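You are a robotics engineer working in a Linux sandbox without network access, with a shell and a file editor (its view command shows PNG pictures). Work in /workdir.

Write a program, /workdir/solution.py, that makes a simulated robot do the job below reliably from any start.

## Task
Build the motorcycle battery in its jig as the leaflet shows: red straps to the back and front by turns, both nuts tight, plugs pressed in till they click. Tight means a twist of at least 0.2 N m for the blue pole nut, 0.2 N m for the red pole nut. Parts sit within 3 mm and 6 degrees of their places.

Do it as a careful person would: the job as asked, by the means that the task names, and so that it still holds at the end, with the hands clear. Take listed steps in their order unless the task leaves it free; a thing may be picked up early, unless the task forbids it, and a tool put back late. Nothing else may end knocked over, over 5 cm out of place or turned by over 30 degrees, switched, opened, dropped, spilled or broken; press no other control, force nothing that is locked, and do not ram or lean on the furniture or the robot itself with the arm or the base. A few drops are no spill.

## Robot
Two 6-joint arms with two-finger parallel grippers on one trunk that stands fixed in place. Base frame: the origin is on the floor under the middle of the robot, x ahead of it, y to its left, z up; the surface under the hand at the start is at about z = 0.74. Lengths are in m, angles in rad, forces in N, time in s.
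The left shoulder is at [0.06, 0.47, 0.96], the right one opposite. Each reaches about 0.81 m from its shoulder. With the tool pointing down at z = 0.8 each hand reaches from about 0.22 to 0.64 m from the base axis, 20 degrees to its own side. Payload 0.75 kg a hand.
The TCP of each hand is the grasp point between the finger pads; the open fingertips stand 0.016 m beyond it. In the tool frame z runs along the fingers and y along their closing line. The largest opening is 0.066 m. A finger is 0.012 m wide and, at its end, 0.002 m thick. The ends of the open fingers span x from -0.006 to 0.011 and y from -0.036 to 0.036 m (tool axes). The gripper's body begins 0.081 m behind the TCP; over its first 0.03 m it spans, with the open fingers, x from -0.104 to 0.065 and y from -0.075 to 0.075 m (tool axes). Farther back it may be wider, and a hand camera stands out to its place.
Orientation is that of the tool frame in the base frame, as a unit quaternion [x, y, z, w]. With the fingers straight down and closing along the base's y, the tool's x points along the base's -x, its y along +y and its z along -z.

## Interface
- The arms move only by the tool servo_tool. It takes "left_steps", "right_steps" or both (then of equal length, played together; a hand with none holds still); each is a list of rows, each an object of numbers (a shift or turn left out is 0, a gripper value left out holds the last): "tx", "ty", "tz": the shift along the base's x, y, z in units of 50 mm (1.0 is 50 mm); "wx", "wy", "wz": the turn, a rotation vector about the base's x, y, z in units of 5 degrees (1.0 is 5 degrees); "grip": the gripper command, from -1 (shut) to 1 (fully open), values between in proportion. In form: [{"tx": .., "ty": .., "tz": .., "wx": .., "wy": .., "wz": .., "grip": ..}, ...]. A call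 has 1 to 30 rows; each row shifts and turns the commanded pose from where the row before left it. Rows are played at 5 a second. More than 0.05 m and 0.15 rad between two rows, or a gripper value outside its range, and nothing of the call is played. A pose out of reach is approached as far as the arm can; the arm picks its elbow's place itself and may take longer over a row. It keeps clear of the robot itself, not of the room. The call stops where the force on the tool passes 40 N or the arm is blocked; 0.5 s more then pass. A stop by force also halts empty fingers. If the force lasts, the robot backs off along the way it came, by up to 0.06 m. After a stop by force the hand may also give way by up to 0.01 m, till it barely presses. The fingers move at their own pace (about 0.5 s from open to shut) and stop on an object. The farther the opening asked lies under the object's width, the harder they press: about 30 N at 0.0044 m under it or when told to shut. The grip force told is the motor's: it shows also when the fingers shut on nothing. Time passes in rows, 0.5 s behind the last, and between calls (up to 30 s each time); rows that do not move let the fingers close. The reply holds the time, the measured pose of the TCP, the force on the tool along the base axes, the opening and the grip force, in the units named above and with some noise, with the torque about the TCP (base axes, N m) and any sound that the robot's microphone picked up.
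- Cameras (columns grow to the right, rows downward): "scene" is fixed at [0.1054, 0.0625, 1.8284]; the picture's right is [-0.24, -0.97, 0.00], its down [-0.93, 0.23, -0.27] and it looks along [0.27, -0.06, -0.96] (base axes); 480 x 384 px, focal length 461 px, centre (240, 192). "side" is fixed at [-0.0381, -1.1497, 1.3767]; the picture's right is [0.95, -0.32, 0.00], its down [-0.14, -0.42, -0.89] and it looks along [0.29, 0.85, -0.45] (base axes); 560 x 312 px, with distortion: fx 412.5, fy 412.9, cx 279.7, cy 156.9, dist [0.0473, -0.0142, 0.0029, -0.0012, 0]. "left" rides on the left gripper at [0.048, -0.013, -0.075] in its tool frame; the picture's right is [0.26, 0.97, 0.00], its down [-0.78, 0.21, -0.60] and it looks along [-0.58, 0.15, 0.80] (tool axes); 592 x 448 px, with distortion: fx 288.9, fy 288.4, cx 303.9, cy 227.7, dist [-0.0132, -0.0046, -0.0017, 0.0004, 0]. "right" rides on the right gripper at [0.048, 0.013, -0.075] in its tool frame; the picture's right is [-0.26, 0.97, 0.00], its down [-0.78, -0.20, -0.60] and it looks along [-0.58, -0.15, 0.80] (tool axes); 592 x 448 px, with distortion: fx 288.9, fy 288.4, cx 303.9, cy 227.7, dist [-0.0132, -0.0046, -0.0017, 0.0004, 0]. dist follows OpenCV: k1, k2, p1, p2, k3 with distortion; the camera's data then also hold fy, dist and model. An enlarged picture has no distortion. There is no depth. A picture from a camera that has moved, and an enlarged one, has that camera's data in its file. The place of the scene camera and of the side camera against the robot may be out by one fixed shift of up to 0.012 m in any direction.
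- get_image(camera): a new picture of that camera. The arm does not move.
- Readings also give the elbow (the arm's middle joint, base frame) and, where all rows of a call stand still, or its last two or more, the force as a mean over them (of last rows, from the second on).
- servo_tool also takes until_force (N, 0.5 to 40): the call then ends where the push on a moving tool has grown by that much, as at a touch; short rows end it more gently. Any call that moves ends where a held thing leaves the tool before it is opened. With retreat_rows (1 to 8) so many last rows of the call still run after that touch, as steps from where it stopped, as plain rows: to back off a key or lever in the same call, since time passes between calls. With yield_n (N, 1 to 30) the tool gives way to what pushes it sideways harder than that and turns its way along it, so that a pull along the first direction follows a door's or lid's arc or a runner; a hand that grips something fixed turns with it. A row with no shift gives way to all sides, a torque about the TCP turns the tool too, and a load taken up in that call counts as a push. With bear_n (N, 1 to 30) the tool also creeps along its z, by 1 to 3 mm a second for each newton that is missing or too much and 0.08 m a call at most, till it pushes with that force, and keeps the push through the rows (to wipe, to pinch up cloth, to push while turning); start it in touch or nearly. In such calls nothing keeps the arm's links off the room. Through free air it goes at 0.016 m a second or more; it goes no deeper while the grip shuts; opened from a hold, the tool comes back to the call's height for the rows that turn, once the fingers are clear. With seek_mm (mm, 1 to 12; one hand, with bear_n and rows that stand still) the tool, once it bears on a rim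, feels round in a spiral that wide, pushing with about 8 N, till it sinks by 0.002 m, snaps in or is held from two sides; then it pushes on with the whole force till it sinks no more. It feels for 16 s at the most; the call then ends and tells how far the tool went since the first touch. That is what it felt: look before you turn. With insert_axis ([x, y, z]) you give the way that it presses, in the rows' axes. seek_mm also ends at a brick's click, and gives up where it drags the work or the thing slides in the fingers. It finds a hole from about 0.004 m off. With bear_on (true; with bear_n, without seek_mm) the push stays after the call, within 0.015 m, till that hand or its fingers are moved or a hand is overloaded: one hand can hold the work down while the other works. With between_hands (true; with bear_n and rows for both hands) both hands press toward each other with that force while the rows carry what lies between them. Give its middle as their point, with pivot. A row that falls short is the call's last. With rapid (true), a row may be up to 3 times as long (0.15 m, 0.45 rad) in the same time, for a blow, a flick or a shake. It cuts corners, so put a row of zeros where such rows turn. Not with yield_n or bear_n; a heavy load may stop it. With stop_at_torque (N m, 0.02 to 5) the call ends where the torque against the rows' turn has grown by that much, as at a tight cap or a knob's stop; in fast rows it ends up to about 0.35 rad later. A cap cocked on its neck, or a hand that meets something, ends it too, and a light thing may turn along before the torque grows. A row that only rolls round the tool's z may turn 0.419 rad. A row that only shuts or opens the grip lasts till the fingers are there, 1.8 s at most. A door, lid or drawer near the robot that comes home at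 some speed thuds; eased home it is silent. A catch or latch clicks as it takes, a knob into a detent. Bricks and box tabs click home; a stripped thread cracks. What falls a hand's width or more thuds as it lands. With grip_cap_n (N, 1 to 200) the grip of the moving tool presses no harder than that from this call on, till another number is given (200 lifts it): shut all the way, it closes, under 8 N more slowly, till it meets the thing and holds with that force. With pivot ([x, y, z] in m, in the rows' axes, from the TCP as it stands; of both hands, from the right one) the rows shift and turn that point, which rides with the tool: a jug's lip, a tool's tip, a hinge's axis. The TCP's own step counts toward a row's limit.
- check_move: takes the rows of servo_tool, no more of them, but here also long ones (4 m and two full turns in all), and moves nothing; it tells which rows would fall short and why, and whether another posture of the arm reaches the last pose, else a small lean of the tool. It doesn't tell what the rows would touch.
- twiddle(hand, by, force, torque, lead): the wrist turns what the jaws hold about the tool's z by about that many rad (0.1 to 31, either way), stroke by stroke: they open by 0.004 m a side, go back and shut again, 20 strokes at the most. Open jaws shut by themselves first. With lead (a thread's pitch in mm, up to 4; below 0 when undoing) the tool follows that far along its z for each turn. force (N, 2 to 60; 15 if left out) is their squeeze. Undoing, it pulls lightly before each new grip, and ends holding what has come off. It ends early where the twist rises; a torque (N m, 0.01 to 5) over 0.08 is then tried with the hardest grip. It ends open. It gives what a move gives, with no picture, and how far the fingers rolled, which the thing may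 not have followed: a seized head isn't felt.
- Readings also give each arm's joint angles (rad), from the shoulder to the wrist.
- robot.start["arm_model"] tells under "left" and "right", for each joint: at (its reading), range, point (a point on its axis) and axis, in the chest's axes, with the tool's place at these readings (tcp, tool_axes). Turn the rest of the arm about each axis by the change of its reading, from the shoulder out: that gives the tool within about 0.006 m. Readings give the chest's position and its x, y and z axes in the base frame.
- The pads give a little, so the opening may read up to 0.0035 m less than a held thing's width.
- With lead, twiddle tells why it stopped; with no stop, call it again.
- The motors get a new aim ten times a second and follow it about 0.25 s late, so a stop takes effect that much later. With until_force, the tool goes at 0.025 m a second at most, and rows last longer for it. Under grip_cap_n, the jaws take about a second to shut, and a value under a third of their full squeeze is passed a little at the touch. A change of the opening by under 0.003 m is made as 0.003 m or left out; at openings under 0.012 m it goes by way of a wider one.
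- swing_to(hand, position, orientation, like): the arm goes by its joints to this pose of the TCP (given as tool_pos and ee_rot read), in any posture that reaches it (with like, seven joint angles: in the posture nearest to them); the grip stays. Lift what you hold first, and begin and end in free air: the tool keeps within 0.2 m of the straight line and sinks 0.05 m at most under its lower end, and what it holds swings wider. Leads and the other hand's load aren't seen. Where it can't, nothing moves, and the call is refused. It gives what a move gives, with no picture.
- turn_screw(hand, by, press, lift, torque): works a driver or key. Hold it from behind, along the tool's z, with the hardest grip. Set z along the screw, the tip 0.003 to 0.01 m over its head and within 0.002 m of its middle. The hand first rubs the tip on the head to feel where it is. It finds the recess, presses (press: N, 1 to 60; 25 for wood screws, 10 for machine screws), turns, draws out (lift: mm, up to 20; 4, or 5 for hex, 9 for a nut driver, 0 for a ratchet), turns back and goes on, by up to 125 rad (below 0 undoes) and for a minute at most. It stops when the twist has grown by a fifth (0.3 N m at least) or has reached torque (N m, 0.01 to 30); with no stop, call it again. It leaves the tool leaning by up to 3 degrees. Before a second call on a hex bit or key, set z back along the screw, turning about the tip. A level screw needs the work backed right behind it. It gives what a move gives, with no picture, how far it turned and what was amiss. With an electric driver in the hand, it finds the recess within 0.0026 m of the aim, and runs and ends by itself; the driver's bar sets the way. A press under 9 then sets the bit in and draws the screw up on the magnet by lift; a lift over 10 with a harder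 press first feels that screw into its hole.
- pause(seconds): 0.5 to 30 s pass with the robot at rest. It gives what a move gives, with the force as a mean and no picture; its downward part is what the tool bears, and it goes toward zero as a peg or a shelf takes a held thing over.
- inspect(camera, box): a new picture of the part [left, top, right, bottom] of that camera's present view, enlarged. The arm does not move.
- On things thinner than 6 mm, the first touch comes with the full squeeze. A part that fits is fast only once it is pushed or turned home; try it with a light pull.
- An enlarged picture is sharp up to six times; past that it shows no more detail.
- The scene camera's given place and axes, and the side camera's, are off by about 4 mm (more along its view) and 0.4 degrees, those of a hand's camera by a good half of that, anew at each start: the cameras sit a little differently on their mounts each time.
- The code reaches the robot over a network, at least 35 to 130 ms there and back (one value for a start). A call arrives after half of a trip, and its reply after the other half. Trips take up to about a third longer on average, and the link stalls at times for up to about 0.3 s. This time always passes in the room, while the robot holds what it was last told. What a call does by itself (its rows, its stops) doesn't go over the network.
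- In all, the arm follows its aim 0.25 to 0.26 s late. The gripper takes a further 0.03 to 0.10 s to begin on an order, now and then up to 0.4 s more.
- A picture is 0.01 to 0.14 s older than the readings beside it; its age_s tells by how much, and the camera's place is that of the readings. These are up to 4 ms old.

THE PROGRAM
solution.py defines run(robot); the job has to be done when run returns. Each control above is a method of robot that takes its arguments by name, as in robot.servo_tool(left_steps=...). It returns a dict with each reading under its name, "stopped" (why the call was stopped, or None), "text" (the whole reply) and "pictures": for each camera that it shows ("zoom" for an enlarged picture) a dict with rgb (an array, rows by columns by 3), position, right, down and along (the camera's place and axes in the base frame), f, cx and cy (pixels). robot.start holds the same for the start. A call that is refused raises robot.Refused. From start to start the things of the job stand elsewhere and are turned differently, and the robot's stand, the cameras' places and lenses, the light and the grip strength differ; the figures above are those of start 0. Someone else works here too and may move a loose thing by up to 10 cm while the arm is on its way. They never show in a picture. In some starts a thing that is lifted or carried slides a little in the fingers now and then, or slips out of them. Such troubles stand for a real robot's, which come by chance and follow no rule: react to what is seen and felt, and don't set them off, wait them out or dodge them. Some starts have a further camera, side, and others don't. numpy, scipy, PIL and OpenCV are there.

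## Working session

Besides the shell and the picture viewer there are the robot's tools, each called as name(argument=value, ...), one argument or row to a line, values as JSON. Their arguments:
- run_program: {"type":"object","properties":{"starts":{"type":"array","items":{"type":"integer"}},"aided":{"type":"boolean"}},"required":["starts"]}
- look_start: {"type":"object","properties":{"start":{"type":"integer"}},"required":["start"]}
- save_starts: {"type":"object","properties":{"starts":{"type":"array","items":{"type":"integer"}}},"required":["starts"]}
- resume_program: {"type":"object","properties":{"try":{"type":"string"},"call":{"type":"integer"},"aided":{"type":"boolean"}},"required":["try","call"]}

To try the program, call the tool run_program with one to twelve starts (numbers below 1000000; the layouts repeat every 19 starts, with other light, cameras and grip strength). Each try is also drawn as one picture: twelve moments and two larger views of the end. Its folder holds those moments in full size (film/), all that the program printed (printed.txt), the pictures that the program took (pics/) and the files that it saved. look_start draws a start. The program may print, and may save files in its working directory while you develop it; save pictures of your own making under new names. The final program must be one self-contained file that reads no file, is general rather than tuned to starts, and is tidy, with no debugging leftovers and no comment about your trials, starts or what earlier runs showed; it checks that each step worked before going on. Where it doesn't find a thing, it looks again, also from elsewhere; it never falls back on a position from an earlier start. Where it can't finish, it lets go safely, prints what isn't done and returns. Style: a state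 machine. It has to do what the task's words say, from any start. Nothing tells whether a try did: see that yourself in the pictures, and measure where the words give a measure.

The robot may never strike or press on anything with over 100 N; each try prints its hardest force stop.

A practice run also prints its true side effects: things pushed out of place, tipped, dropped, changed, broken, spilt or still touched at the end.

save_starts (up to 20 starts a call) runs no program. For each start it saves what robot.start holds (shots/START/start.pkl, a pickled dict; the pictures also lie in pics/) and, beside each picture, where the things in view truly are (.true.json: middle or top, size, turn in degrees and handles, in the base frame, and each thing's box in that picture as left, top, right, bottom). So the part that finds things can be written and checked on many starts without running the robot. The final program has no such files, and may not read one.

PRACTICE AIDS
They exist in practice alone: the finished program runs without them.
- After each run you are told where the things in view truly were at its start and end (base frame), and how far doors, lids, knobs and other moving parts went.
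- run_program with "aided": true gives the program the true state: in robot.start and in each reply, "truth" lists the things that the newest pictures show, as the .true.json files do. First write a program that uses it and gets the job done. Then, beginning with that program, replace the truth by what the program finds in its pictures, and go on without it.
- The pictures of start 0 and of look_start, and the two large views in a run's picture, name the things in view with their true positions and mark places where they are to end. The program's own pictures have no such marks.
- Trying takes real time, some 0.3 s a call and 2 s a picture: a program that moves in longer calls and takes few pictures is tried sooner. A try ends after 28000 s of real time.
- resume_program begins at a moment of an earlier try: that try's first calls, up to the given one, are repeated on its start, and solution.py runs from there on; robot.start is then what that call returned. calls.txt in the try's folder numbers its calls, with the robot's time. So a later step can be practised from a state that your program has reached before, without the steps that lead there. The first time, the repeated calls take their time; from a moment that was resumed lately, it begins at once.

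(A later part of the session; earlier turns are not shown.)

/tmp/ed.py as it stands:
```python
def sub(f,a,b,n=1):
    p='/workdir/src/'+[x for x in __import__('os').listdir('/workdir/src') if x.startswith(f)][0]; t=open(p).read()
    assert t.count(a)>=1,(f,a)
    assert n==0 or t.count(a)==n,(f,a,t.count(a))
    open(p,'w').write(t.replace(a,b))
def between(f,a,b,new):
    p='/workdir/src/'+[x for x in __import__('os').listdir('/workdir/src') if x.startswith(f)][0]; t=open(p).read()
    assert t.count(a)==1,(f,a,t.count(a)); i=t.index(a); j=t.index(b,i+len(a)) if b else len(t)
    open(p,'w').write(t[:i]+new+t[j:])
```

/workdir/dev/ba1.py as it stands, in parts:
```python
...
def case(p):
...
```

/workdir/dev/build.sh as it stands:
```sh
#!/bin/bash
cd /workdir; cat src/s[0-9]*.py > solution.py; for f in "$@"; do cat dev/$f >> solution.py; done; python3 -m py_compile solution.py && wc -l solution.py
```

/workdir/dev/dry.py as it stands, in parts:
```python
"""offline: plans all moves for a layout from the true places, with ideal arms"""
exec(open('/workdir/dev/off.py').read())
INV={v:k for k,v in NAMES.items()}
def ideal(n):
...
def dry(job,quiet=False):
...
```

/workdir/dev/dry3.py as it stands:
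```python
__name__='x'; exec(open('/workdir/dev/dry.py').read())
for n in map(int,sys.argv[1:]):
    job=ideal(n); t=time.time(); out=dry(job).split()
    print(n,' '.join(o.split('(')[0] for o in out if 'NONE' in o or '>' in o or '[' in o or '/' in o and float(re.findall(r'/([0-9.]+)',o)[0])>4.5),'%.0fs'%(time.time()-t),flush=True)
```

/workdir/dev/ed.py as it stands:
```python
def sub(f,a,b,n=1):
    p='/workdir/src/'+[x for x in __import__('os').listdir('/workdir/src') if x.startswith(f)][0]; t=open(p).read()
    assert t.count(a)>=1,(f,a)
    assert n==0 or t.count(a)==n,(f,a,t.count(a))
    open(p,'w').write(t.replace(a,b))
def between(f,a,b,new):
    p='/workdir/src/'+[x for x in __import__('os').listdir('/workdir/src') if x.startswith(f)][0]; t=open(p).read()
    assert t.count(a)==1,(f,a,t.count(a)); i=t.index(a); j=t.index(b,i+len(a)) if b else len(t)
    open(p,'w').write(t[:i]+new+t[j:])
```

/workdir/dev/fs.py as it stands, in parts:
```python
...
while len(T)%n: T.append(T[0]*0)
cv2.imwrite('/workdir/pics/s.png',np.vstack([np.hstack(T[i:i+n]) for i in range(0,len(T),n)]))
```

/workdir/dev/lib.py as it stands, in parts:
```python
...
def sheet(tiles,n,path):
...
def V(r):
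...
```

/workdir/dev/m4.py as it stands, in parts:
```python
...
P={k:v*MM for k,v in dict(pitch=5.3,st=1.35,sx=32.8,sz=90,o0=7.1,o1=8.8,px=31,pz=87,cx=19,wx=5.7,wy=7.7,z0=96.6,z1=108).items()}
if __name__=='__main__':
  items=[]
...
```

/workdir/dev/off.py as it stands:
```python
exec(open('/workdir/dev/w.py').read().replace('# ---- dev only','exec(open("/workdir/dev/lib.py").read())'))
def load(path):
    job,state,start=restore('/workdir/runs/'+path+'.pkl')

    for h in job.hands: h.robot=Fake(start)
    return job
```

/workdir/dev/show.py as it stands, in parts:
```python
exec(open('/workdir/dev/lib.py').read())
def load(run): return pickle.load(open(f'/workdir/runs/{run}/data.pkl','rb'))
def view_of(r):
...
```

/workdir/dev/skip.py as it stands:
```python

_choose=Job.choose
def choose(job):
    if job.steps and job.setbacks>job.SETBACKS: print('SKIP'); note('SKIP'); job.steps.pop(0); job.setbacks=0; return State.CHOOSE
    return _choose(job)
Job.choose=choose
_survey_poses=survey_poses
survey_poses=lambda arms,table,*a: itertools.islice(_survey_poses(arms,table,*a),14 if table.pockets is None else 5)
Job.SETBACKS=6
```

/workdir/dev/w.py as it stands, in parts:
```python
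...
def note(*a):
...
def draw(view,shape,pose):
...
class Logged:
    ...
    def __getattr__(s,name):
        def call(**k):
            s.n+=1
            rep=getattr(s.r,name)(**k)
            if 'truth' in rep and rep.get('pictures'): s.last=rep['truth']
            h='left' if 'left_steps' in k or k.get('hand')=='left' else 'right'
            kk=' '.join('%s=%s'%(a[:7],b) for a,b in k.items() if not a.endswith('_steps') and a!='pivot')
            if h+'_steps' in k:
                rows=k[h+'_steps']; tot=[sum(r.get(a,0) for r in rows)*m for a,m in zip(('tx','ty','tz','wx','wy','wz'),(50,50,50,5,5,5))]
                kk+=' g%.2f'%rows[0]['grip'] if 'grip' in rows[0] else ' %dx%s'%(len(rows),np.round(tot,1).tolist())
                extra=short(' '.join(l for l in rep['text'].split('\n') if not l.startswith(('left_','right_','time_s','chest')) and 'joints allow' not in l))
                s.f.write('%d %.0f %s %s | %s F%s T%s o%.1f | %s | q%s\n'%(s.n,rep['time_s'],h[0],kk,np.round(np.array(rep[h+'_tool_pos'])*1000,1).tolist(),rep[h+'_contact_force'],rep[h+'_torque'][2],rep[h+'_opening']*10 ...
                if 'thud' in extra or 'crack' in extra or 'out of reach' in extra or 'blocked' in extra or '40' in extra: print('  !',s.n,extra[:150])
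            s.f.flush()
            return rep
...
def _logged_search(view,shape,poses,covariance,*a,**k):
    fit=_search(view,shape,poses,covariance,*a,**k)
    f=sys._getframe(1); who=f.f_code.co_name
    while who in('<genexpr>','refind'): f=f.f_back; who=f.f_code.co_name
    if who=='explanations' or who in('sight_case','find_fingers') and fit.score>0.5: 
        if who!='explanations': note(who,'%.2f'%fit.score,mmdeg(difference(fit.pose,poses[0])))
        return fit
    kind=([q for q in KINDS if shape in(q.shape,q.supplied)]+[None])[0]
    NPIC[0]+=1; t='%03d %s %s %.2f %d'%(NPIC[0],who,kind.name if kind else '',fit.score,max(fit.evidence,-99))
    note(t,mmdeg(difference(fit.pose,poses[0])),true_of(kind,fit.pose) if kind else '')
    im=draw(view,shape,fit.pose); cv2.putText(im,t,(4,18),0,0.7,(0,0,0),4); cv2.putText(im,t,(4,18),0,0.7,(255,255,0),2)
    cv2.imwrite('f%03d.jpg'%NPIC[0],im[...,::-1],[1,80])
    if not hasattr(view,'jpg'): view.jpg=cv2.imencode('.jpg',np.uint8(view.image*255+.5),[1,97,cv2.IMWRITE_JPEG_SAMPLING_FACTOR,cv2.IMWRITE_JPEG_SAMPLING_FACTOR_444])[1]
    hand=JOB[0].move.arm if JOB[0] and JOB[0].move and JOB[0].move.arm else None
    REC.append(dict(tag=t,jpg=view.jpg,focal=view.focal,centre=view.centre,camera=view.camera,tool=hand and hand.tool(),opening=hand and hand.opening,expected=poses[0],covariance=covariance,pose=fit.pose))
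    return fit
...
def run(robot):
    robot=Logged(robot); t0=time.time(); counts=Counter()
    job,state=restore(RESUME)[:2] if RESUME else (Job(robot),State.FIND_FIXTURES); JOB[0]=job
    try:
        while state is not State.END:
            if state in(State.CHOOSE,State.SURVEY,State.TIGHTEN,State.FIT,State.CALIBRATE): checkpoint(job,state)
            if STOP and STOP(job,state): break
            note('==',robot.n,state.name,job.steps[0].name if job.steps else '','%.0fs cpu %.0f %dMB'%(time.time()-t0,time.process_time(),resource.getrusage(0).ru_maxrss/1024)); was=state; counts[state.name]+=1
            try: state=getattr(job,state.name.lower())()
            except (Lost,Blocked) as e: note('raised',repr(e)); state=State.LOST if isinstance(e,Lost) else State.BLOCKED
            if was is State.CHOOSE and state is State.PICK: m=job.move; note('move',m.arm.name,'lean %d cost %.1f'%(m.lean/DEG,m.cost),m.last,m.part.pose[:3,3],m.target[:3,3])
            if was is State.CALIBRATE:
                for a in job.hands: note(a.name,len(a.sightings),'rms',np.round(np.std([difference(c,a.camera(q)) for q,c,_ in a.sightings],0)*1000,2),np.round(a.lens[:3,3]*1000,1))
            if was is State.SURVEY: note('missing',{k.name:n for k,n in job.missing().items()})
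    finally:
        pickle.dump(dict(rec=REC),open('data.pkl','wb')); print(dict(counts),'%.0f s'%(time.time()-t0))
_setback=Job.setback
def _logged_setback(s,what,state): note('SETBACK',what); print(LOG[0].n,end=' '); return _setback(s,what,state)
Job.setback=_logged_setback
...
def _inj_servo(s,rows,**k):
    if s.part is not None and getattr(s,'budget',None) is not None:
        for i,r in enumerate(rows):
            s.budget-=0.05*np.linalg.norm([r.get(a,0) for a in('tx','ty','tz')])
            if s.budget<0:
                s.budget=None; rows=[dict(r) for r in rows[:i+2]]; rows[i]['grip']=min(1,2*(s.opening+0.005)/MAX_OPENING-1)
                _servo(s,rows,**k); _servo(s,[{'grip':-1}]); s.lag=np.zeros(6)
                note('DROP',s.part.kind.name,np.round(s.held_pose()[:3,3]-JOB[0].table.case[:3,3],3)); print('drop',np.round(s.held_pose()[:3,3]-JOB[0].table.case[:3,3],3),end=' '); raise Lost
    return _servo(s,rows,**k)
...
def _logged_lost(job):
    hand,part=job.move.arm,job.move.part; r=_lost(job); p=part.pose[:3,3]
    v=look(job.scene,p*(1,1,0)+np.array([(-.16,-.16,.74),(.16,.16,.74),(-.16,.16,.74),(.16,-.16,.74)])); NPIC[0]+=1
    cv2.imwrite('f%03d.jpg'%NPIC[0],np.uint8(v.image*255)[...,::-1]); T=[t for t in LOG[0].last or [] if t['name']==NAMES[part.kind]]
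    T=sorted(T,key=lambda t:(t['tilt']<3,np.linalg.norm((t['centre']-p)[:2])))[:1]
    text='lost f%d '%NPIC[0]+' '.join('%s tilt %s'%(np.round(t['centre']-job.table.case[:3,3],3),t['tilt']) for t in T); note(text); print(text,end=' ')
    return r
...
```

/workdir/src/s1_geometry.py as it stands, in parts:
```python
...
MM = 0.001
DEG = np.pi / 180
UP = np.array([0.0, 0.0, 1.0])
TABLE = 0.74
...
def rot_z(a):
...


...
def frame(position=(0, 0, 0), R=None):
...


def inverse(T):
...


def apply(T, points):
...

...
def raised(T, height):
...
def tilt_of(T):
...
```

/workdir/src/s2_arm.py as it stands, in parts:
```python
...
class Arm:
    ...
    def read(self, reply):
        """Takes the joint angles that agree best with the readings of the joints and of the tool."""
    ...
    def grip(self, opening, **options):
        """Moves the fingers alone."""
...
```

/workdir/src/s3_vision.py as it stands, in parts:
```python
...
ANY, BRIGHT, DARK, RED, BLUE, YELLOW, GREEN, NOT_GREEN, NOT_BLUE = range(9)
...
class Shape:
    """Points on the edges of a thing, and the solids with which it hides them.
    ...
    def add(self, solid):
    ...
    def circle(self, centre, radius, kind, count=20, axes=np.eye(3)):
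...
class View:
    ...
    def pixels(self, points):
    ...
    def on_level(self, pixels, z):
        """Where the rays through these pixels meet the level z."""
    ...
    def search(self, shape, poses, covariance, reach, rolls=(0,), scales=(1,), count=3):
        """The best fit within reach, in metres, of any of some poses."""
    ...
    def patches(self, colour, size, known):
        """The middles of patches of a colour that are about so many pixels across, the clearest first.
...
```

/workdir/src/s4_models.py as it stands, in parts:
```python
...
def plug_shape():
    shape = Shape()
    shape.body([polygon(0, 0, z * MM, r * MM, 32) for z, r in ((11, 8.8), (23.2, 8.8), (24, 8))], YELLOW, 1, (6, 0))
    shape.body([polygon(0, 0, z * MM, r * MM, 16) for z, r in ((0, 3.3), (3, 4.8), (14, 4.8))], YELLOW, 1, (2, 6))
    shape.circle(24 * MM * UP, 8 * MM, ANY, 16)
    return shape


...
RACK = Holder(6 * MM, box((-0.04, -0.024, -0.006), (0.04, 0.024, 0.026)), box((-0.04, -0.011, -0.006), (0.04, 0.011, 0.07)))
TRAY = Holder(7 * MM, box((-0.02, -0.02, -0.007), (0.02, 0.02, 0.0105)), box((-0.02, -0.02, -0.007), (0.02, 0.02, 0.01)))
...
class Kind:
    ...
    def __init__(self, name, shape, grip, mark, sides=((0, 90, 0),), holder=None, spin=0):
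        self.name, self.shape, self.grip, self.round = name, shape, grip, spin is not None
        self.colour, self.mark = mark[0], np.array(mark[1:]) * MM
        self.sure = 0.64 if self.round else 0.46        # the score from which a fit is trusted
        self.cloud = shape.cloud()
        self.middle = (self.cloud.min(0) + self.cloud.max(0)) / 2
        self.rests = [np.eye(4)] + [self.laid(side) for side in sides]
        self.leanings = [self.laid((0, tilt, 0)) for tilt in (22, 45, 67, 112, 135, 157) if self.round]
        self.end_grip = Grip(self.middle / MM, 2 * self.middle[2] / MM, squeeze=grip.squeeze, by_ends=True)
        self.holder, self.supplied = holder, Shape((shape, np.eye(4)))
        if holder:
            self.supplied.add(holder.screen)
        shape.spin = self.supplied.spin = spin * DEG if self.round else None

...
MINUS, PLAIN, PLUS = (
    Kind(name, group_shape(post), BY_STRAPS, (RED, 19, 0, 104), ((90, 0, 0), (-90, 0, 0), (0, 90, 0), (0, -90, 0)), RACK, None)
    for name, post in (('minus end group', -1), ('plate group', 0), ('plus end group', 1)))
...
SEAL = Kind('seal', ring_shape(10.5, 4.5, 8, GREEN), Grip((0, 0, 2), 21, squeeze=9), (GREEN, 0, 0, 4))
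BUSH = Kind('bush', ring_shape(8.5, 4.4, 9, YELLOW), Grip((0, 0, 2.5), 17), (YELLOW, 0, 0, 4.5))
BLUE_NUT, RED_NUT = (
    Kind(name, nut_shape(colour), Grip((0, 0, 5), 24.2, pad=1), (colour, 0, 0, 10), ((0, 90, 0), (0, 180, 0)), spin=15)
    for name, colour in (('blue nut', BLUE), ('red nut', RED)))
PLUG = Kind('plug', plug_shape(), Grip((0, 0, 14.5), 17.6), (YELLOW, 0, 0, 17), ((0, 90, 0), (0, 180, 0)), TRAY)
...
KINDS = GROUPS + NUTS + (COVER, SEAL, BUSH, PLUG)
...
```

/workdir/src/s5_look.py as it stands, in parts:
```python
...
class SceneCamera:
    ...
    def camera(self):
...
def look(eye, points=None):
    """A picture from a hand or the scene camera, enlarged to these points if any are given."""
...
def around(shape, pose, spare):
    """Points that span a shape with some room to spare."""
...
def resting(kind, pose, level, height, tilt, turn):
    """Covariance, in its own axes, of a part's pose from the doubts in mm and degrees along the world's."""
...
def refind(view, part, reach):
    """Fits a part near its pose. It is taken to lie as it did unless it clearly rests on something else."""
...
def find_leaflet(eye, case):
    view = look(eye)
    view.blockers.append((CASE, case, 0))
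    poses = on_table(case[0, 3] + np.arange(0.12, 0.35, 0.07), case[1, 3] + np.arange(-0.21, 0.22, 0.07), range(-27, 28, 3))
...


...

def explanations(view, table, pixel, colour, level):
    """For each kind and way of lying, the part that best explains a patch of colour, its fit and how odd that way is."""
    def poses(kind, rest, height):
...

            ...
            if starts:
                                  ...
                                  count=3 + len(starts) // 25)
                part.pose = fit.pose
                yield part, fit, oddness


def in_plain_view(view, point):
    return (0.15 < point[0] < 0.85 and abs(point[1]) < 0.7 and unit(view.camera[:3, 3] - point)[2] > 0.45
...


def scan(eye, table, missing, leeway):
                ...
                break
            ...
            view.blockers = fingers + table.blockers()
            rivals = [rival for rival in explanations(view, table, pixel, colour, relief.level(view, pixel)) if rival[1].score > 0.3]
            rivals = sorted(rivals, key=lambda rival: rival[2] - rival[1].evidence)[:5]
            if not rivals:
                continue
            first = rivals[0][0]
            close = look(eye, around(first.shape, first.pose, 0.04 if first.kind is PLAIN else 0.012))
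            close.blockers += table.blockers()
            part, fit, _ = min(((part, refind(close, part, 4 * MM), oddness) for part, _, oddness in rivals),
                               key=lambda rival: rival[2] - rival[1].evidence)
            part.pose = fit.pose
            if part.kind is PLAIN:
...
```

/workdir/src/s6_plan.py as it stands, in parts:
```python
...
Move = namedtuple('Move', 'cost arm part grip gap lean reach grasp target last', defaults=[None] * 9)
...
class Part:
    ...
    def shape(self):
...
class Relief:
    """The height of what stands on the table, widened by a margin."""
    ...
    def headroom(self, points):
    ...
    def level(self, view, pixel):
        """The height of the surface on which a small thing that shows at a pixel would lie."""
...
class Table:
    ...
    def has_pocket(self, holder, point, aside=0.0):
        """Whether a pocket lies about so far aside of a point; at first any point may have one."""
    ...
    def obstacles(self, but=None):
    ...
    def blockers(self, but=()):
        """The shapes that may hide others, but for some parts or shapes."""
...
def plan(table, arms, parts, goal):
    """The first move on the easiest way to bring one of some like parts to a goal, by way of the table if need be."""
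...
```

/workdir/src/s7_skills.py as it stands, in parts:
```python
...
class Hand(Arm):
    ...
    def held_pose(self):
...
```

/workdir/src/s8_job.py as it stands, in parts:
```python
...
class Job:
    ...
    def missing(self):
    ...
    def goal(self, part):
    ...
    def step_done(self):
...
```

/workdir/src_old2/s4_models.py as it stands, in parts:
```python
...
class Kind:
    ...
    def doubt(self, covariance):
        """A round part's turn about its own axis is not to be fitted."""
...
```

```bash
cd /workdir; cat > dev/tum.py <<'E'
exec(open('/workdir/dev/off.py').read())
def coarse(r,k):
    v=V(r); v.image=cv2.resize(v.image,None,fx=1/k,fy=1/k,interpolation=cv2.INTER_AREA); v.focal=v.focal/k; v.centre=(v.centre+.5)/k-.5; v.size=np.array(v.image.shape[1::-1]); return v
def test(run,ck,ids,colour=YELLOW):
    job=load(run+'/'+ck); T=job.table; R={int(r['tag'].split()[0]):r for r in pickle.load(open(f'/workdir/runs/{run}/data.pkl','rb'))['rec']}
    T.parts=[p for p in T.parts if p.fitted]; T.holders=Shape(); P=T.pockets; T.pockets=[]
    for h,f in P:
        h=TRAY if h.height==TRAY.height else RACK; T.pockets.append((h,f)); T.holders.solids.append((h.screen if h is TRAY else h.solid,inverse(frame(f))))
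    relief=Relief(T.obstacles(),3*MM); out=[]
    for i in ids:
        r=R[i]; close=V(r); view=coarse(r,r['focal'][0]/289); t=time.time()
        u=view.pixels(apply(r['pose'],PLUG.mark)); size=0.018*view.focal[0]/(view.camera[2,3]-TABLE)
        pixel=min(view.patches(colour,size,[]),key=lambda p:np.linalg.norm(p-u)); view.blockers=close.blockers=T.blockers()
        rivals=[q for q in explanations(view,T,pixel,colour,relief.level(view,pixel)) if q[1].score>0.3]
        rivals=sorted(rivals,key=lambda q:q[2]-q[1].evidence)[:5]
        res=sorted(((p,refind(close,p,4*MM),o,f) for p,f,o in rivals),key=lambda q:q[2]-q[1].evidence)
        print(run,i,'%.1fs'%(time.time()-t),' | '.join('%s%s %d° z%.0f %.2f/%d (%.2f)'%(p.kind.name,'*'*p.supplied,tilt_of(f.pose)/DEG,(apply(f.pose,p.kind.middle)[2]-TABLE)*1000,f.score,f.evidence-o,c.score) for p,f,o,c in res[:3]))
        if res: out.append(cv2.resize(draw(close,res[0][0].shape,res[0][1].pose),None,fx=.5,fy=.5,interpolation=cv2.INTER_AREA))
    return out
import glob
def last(run): return os.path.basename(sorted(glob.glob(f'/workdir/runs/{run}/ck*.pkl'))[-1])[:-4]
if __name__=='__main__':
    o=test('031_start16',last('031_start16'),[631,645,675,683,425])+test('031_start14',last('031_start14'),[775,777,846])+test('031_start17',last('031_start17'),[83,99,505,523])
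    sheet(o,4,'/workdir/pics/s.png')
E
python3 dev/tum.py
```

```text
Traceback (most recent call last):
  File "/workdir/dev/tum.py", line 23, in <module>
    o=test('031_start16',last('031_start16'),[631,645,675,683,425])+test('031_start14',last('031_start14'),[775,777,846])+test('031_start17',last('031_start17'),[83,99,505,523])
      ~~~~^^^^^^^^^^^^^^^^^^^^^^^^^^^^^^^^^^^^^^^^^^^^^^^^^^^^^^^^^
  File "/workdir/dev/tum.py", line 16, in test
    res=sorted(((p,refind(close,p,4*MM),o,f) for p,f,o in rivals),key=lambda q:q[2]-q[1].evidence)
  File "/workdir/dev/tum.py", line 16, in <genexpr>
    res=sorted(((p,refind(close,p,4*MM),o,f) for p,f,o in rivals),key=lambda q:q[2]-q[1].evidence)
                   ~~~~~~^^^^^^^^^^^^^^
  File "/workdir/src/s5_look.py", line 50, in refind
    flat, propped = (view.search(part.shape, [part.pose], resting(part.kind, part.pose, 6, height, tilt, 6), reach)
    ^^^^^^^^^^^^^
  File "/workdir/src/s5_look.py", line 50, in <genexpr>
    flat, propped = (view.search(part.shape, [part.pose], resting(part.kind, part.pose, 6, height, tilt, 6), reach)
                     ~~~~~~~~~~~^^^^^^^^^^^^^^^^^^^^^^^^^^^^^^^^^^^^^^^^^^^^^^^^^^^^^^^^^^^^^^^^^^^^^^^^^^^^^^^^^^^
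  File "<string>", line 49, in _logged_search
  File "<string>", line 36, in true_of
AttributeError: 'NoneType' object has no attribute 'last'
```

View /workdir/pics/s.png

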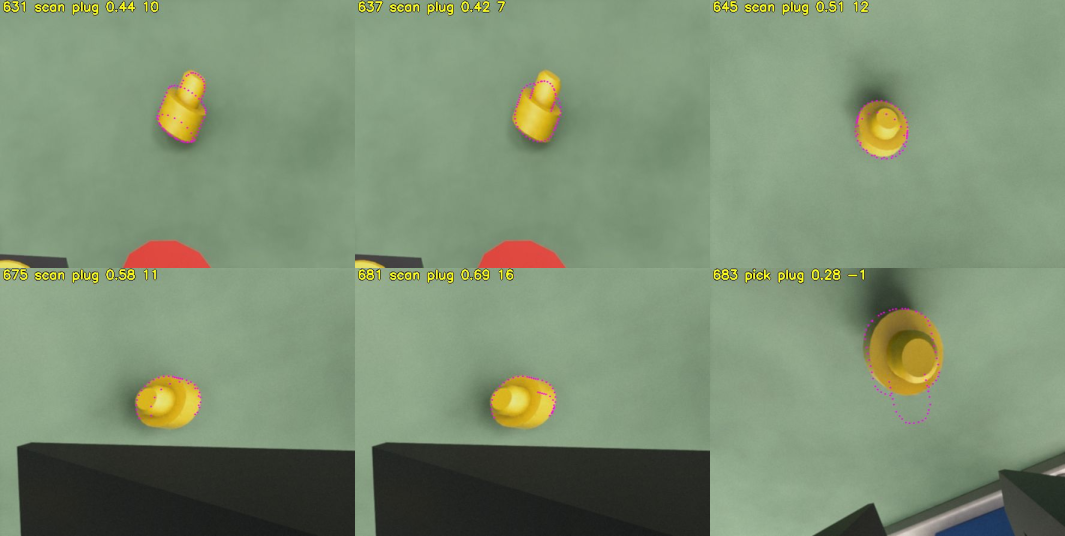

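```bash
cd /workdir; echo "View.search=_search" >> dev/off.py; python3 dev/tum.py
```

```text
031_start16 631 2.2s plug 136° z14 0.75/26 (0.87) | plug 90° z9 0.34/0 (0.65) | bush 89° z8 0.24/-8 (0.50)
031_start16 645 2.3s plug 136° z13 0.73/21 (0.77) | plug 13° z10 0.50/7 (0.59) | bush 21° z8 0.35/0 (0.64)
031_start16 675 2.3s plug 137° z12 0.75/23 (0.78) | plug 6° z11 0.52/8 (0.77) | plug 170° z16 0.50/7 (0.58)
031_start16 683 2.4s bush 52° z14 0.67/30 (0.70) | plug 135° z14 0.75/23 (0.73) | bush 7° z8 0.40/7 (0.34)
031_start16 425 2.4s plug 179° z12 0.74/25 (0.68) | plug 0° z12 0.69/21 (0.81) | bush 2° z20 0.51/17 (0.73)
031_start14 775 2.8s plug 144° z29 0.58/7 (0.65) | plug* 10° z18 0.44/5 (0.55) | bush 0° z22 0.37/5 (0.53)
031_start14 777 2.9s plug 144° z29 0.58/7 (0.65) | plug* 10° z18 0.44/5 (0.55) | bush 0° z22 0.37/5 (0.53)
031_start14 846 2.9s plug* 0° z19 0.78/29 (0.83) | bush 22° z25 0.62/27 (0.68) | plug 179° z29 0.68/22 (0.64)
031_start17 83 2.3s plug 0° z12 0.79/27 (0.85) | plug 3° z12 0.78/20 (0.83) | bush 23° z8 0.48/13 (0.54)
031_start17 99 2.3s plug 0° z12 0.82/28 (0.85) | plug 174° z18 0.64/17 (0.61) | plug 4° z11 0.70/16 (0.78)
031_start17 505 2.3s plug 0° z12 0.80/27 (0.80) | plug 13° z16 0.72/17 (0.80) | plug 175° z16 0.48/6 (0.58)
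031_start17 523 3.1s plug 179° z28 0.59/16 (0.51) | plug 1° z17 0.61/15 (0.56) | bush 0° z23 0.42/12 (0.40)
```

View /workdir/pics/s.png

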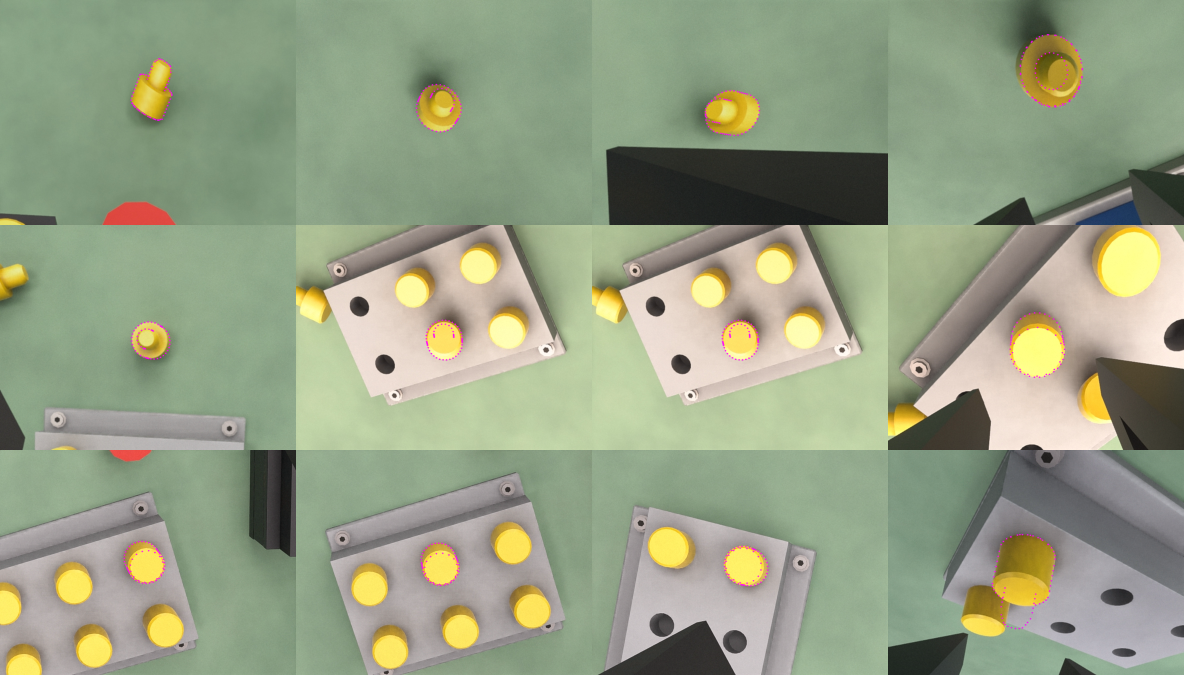

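```bash
cd /workdir; cat > /tmp/e.py <<'E'
exec(open('/workdir/dev/ed.py').read())
sub('s4','''    shape.circle(24 * MM * UP, 8 * MM, ANY, 16)
''','''    for z, radius, count in ((24, 8, 24), (11, 8.8, 24), (0, 3.3, 12)):
        shape.circle(z * MM * UP, radius * MM, ANY, count)
''')
sub('s4','''(14, 4.8))], YELLOW, 1, (2, 6))''','''(14, 4.8))], ANY, 1, (2, 6))''')
between('s5','def explanations(','def in_plain_view','''def ways_to_lie(kind, level, in_pocket):
    """Whether it is in its holder, its pose, how much that may be off in height and tilt, and how odd it is."""
    if in_pocket:
        yield True, frame((0, 0, TABLE + kind.holder.height)), 1, 0.5, 0
    for height in {TABLE, level if kind.round else TABLE}:
        for rest in kind.rests[in_pocket:]:
            yield False, raised(rest, height), 1, 0.5, 2 * bool(tilt_of(rest) or kind.holder)
        for rest in kind.leanings:
            yield False, raised(rest, height), 4, 8, 5


def explanations(view, table, pixel, colour, level):
    """For each kind and way of lying, the part that best explains a patch of colour, its fit and how odd it is."""
    for kind in (kind for kind in KINDS if kind.colour == colour and kind not in (MINUS, PLUS)):
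        in_pocket = bool(kind.holder) and table.has_pocket(
            kind.holder, view.on_level(pixel, TABLE + kind.holder.height + kind.mark[2]), kind.mark[0])
        for supplied, rest, height, tilt, oddness in ways_to_lie(kind, level, in_pocket):
            mark = view.on_level(pixel, apply(rest, kind.mark)[2])
            if in_plain_view(view, mark):
                lever = np.linalg.norm((apply(rest, kind.cloud) - apply(rest, kind.mark))[:, :2], axis=1).max()
                count = 20 * np.sin(tilt_of(rest)) + 1 if kind.round else max(24, lever / MM)
                poses = [frame(mark, rot_z(yaw) @ rest[:3, :3]) @ frame(-kind.mark)
                         for yaw in np.linspace(0, 2 * np.pi, int(count), endpoint=False)]
                part = Part(kind, None, supplied)
                fit = view.search(part.shape, poses, resting(kind, rest, 6, height, tilt, 8), 7 * MM)
                part.pose = fit.pose
                yield part, fit, oddness


''')
between('s5','            rivals = [rival for rival in','            part.pose = fit.pose\n            if part.kind is PLAIN','''            rivals = [rival for rival in explanations(view, table, pixel, colour, relief.level(view, pixel))
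                      if rival[1].score > 0.3]
            if not rivals:
                continue
            first = min(rivals, key=doubt)[0]
            close = look(eye, around(first.shape, first.pose, 0.04 if first.kind is PLAIN else 0.012))
            close.blockers += table.blockers()
            part, fit, _ = min(((part, refind(close, part, 4 * MM), oddness)
                                for part, _, oddness in sorted(rivals, key=doubt)[:10]), key=doubt)
''')
sub('s5','''    view = look(eye)
    fingers, relief''','''    def doubt(rival):
        part, fit, oddness = rival
        return oddness + 6 * (part.kind.round and part.kind not in missing()) - fit.evidence

    view = look(eye)
    fingers, relief''')
E
python3 /tmp/e.py; sed -i 's/\[:5\]$/[:10]/; s/q\[2\]-q\[1\].evidence/q[2]-q[1].evidence+6*(q[0].kind is BUSH)/g' dev/tum.py; python3 dev/tum.py
```

```text
031_start16 631 2.7s plug 138° z12 0.74/37 (0.71) | plug 111° z12 0.51/17 (0.77) | plug 90° z9 0.32/0 (0.60)
031_start16 645 3.0s plug 138° z14 0.71/35 (0.76) | plug 151° z14 0.57/21 (0.66) | plug 40° z10 0.62/21 (0.82)
031_start16 675 3.1s plug 137° z13 0.59/24 (0.86) | plug 139° z13 0.57/19 (0.55) | plug 6° z11 0.53/13 (0.76)
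031_start16 683 3.1s plug 137° z15 0.80/44 (0.80) | plug 138° z15 0.79/40 (0.69) | bush 137° z15 0.69/33 (0.68)
031_start16 425 3.0s plug 179° z12 0.74/41 (0.78) | plug 0° z12 0.62/23 (0.78) | plug 11° z15 0.63/18 (0.88)
031_start14 775 3.0s plug 29° z29 0.61/16 (0.78) | plug* 12° z19 0.50/13 (0.58) | plug 135° z31 0.47/10 (0.62)
031_start14 777 3.0s plug 29° z29 0.61/16 (0.78) | plug* 12° z19 0.50/13 (0.58) | plug 135° z31 0.47/10 (0.62)
031_start14 846 3.1s plug* 0° z19 0.78/38 (0.81) | plug 2° z21 0.79/33 (0.68) | plug 179° z29 0.62/30 (0.64)
031_start17 83 3.0s plug 0° z12 0.80/38 (0.83) | plug 175° z19 0.56/21 (0.63) | plug 21° z13 0.63/18 (0.68)
031_start17 99 3.0s plug 0° z12 0.80/38 (0.84) | plug 21° z13 0.68/24 (0.71) | plug 174° z18 0.57/22 (0.57)
031_start17 505 3.2s plug 0° z12 0.79/37 (0.80) | plug 13° z16 0.72/25 (0.79) | plug 179° z24 0.56/20 (0.52)
031_start17 523 3.4s plug 1° z17 0.64/25 (0.54) | plug 179° z28 0.57/25 (0.57) | plug 179° z27 0.56/17 (0.52)
```

```bash
cd /workdir; sed -i 's/self.sure = 0.64 if/self.sure = 0.6 if/' src/s4_models.py; cat > dev/cov.py <<'E'
__name__='x'; exec(open('/workdir/dev/dry.py').read())
R=np.random.default_rng(int(sys.argv[1])); t0=time.time()
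while time.time()-t0<float(sys.argv[2]):
    n=R.integers(19); job=ideal(n); T=job.table; kind=[PLUG,PLUG,BUSH,SEAL,RED_NUT][R.integers(5)]
    while job.steps[0].kind is not kind:
        job.move=Move(0,None,[p for p in T.parts if p.kind is job.steps[0].kind and not p.fitted][0]); job.move.part.supplied=False; job.step_done()
    parts=[p for p in T.parts if p.kind is kind and not p.fitted]; part=parts[R.integers(len(parts))]
    T.parts=[p for p in T.parts if p is part or p not in parts]; part.supplied=False
    relief=Relief(T.obstacles(part),0); t=R.uniform(); src=(1-t)*part.pose[:3,3]+t*T.case[:3,3]
    rest=(kind.rests+kind.leanings[4:5]*(kind is PLUG))[R.choice([1,1,1,2,3] if kind is PLUG else [0,0,1] if kind in(BUSH,SEAL) else [0,1,2])]
    while 1:
        xy=src[:2]+R.normal(size=2)*0.06; pose=frame((*xy,TABLE),rot_z(R.uniform(0,6.3)))@rest
        h=relief.headroom(apply(pose,kind.cloud)); 
        if h.min()<-0.02 or xy[0]<T.case[0,3]-0.19 or xy[0]>T.case[0,3]+0.2: continue
        pose=raised(pose,-h.min())
        if (relief.headroom(apply(pose,kind.cloud))<0.002).sum()>=(h+TABLE-TABLE<0.002).sum()*0.8 or h.min()>-1e-4: break
    part.pose=pose; t=time.time(); m=plan(T,job.hands,[part],job.goal(part))
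    near=np.linalg.norm(T.obstacles(part)[:,:2]-apply(pose,kind.middle)[:2],axis=1).min()
    print(n,kind.name,'tilt %d'%(tilt_of(pose)/DEG),np.round((apply(pose,kind.middle)-T.case[:3,3])*1000),'x %.2f yaw %d near %d'%(pose[0,3],np.arctan2(pose[1,2],pose[0,2])/DEG,near*1000),
      'NONE' if m.arm is None else 'ok %.1f%s%s'%(m.cost,' ends'*m.grip.by_ends,' wide'*bool(m.gap>0.013)),'%.0fs'%(time.time()-t),flush=True)
E
(python3 dev/cov.py 1 420 > /tmp/c1.txt 2>&1 &) ; python3 dev/dry3.py 4 17 8; python3 dev/cov.py 2 240 > /tmp/c2.txt 2>&1; sleep 45; cat /tmp/c1.txt /tmp/c2.txt | wc -l; cat /tmp/c1.txt /tmp/c2.txt | grep 'NONE\|ends\|wide\|Error'
```

```text
4 seal:l29/5.8 [l0,299] [l0,299] plug:l-50/6.7 plug:r5/8.3> 33s
17 cover:r10/4.2> bush:l40/6.8 [l0,299] [l0,299] plug:l-50/6.8 plug:r50/6.8 plug:r5/8.3> plug:r5/8.3> plug:r5/8.3> 47s
8 plus:l35/5.0 cover:r14/0.4> cover:r40/13.8> cover:l5/6.5> seal:r45/5.6 bush:r10/5.2> bush:l45/4.8 [l0,299] [l20,90] plug:r5/10.2> plug:r5/9.9> plug:r5/9.5> plug:r5/9.3> plug:r5/9.1> plug:r5/9.3> 88s
123
8 bush tilt 90 [100.  51.   8.] x 0.66 yaw -165 near 40 NONE 2s
17 plug tilt 90 [ -9. 116.   9.] x 0.46 yaw -134 near 16 ok 17.3 ends 17s
9 seal tilt 90 [112. -56.  10.] x 0.57 yaw 6 near 52 NONE 2s
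17 bush tilt 0 [ 90. -17.   4.] x 0.55 yaw 0 near 30 ok 8.3 wide 10s
4 bush tilt 90 [111. -33.   8.] x 0.57 yaw -136 near 51 ok 13.3 wide 12s
11 bush tilt 0 [84. -2.  4.] x 0.54 yaw 0 near 24 NONE 7s
15 plug tilt 90 [118.  22.   9.] x 0.52 yaw -25 near 58 ok 18.2 ends wide 14s
6 plug tilt 90 [  17. -114.    9.] x 0.44 yaw 156 near 14 ok 14.0 ends 8s
3 plug tilt 90 [ -84. -419.    9.] x 0.39 yaw -156 near 11 ok 11.2 wide 6s
14 bush tilt 90 [-68.  77.   8.] x 0.44 yaw -113 near 8 ok 13.0 ends 10s
11 bush tilt 90 [ 70. -69.   8.] x 0.53 yaw -142 near 10 NONE 2s
8 bush tilt 90 [136. -14.   8.] x 0.70 yaw -161 near 76 NONE 1s
9 plug tilt 135 [86.  3. 14.] x 0.55 yaw 97 near 26 NONE 2s
17 bush tilt 0 [ 99. -52.   4.] x 0.56 yaw 0 near 39 ok 8.1 wide 8s
12 seal tilt 0 [ 88. -18.   4.] x 0.55 yaw 0 near 28 NONE 6s
```

```bash
cd /workdir; cat > dev/x33.py <<'E'

def INJECT(job,part):
    if job.steps[0].name in DONE: return None
    DONE.add(job.steps[0].name)
    if DICE.random()>(0.7 if part.kind is PLUG else 0.3): return None
    return DICE.uniform(0.008,0.03) if DICE.random()<(0.3 if part.kind is PLUG else 0.05) else DICE.uniform(0.03,0.36)
DONE=set()
E
sed -i 's/Job.SETBACKS=6/Job.SETBACKS=8/' dev/skip.py; python3 - <<'E'
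exec(open('/workdir/dev/ed.py').read())
t=open('/workdir/dev/w.py').read()
t=t.replace("if who=='explanations' or who in(","if who=='explanations' or who=='scan' and fit.score<0.5 or who in(").replace("if who!='explanations': note(who","if who not in('explanations','scan'): note(who")
t=t.replace("m.last,m.part.pose[:3,3],m.target[:3,3])","m.last,'tilt %d'%(tilt_of(m.part.pose)/DEG),'ends'*m.grip.by_ends,'wide'*bool(m.gap>0.013),m.part.pose[:3,3],m.target[:3,3])")
t=t.replace("print(LOG[0].n,end=' '); return _setback(s,what,state)","s.setbacks+=1; return state")
t=t.replace("; print('drop',np.round(s.held_pose()[:3,3]-JOB[0].table.case[:3,3],3),end=' ')","").replace("note(text); print(text,end=' ')","note(text)")
t=t.replace("if 'thud' in extra or 'crack'","if 'crack'")
open('/workdir/dev/w.py','w').write(t)
E
cat > dev/sum.py <<'E'
"""one line per troubled step of some runs"""
import sys,re,glob
AB={'the part slipped from the fingers over its seat':'slipseat','the part slipped from the fingers':'slip','the part is not where it was':'gone','the fingers missed the part':'MISS','the part needs another hold':'rehold','no way to move the part':'NOWAY','no such part is in sight':'NOSIGHT','the hand did not get there':'BLOCK','the part is not home':'nothome','the part is not at its seat':'notseat','the part does not go in':'NOTIN','the part has slid too far in the fingers':'slid'}
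for d in sorted(sum((glob.glob('/workdir/runs/'+a+'*') for a in sys.argv[1:]),[])):
    print(d[14:]); cur=None; ev=[]; n0=0
    def flush():
        if any(not e.startswith('>') for e in ev): print('  %s %s: %s'%(n0,cur,' '.join(ev)))
    for l in open(d+'/log.txt'):
        w=l.split()
        if w[0]!='#': continue
        if w[1]=='==':
            name=' '.join(w[4:-4]); n=w[2]
            if name!=cur: flush(); cur,ev,n0=name,[],n
        elif w[1]=='SETBACK': t=' '.join(w[2:]); ev.append(AB.get(t,t))
        elif w[1]=='DROP': ev.append('D')
        elif w[1]=='SKIP': ev.append('***SKIP***')
        elif w[1]=='lost' and ev and 'tilt' in l: m=re.search(r'\[(.*)\] tilt (\d+)',l); ev.append('(%s t%s)'%(','.join('%d'%round(float(x)*1000) for x in m[1].split()),m[2]))
        elif w[1]=='move' and ev: m=re.search(r'(True|False) tilt (\d+)',l); ev.append('>%s:%s%s%s%s'%(n,m[2],'e'*('ends' in l),'w'*('wide' in l),'' if m[1]=='True' else 'r'))
        elif w[1]=='move': ev.append('>')
    flush()
E
dev/build.sh w.py skip.py x33.py
```

```text
2259 solution.py
```

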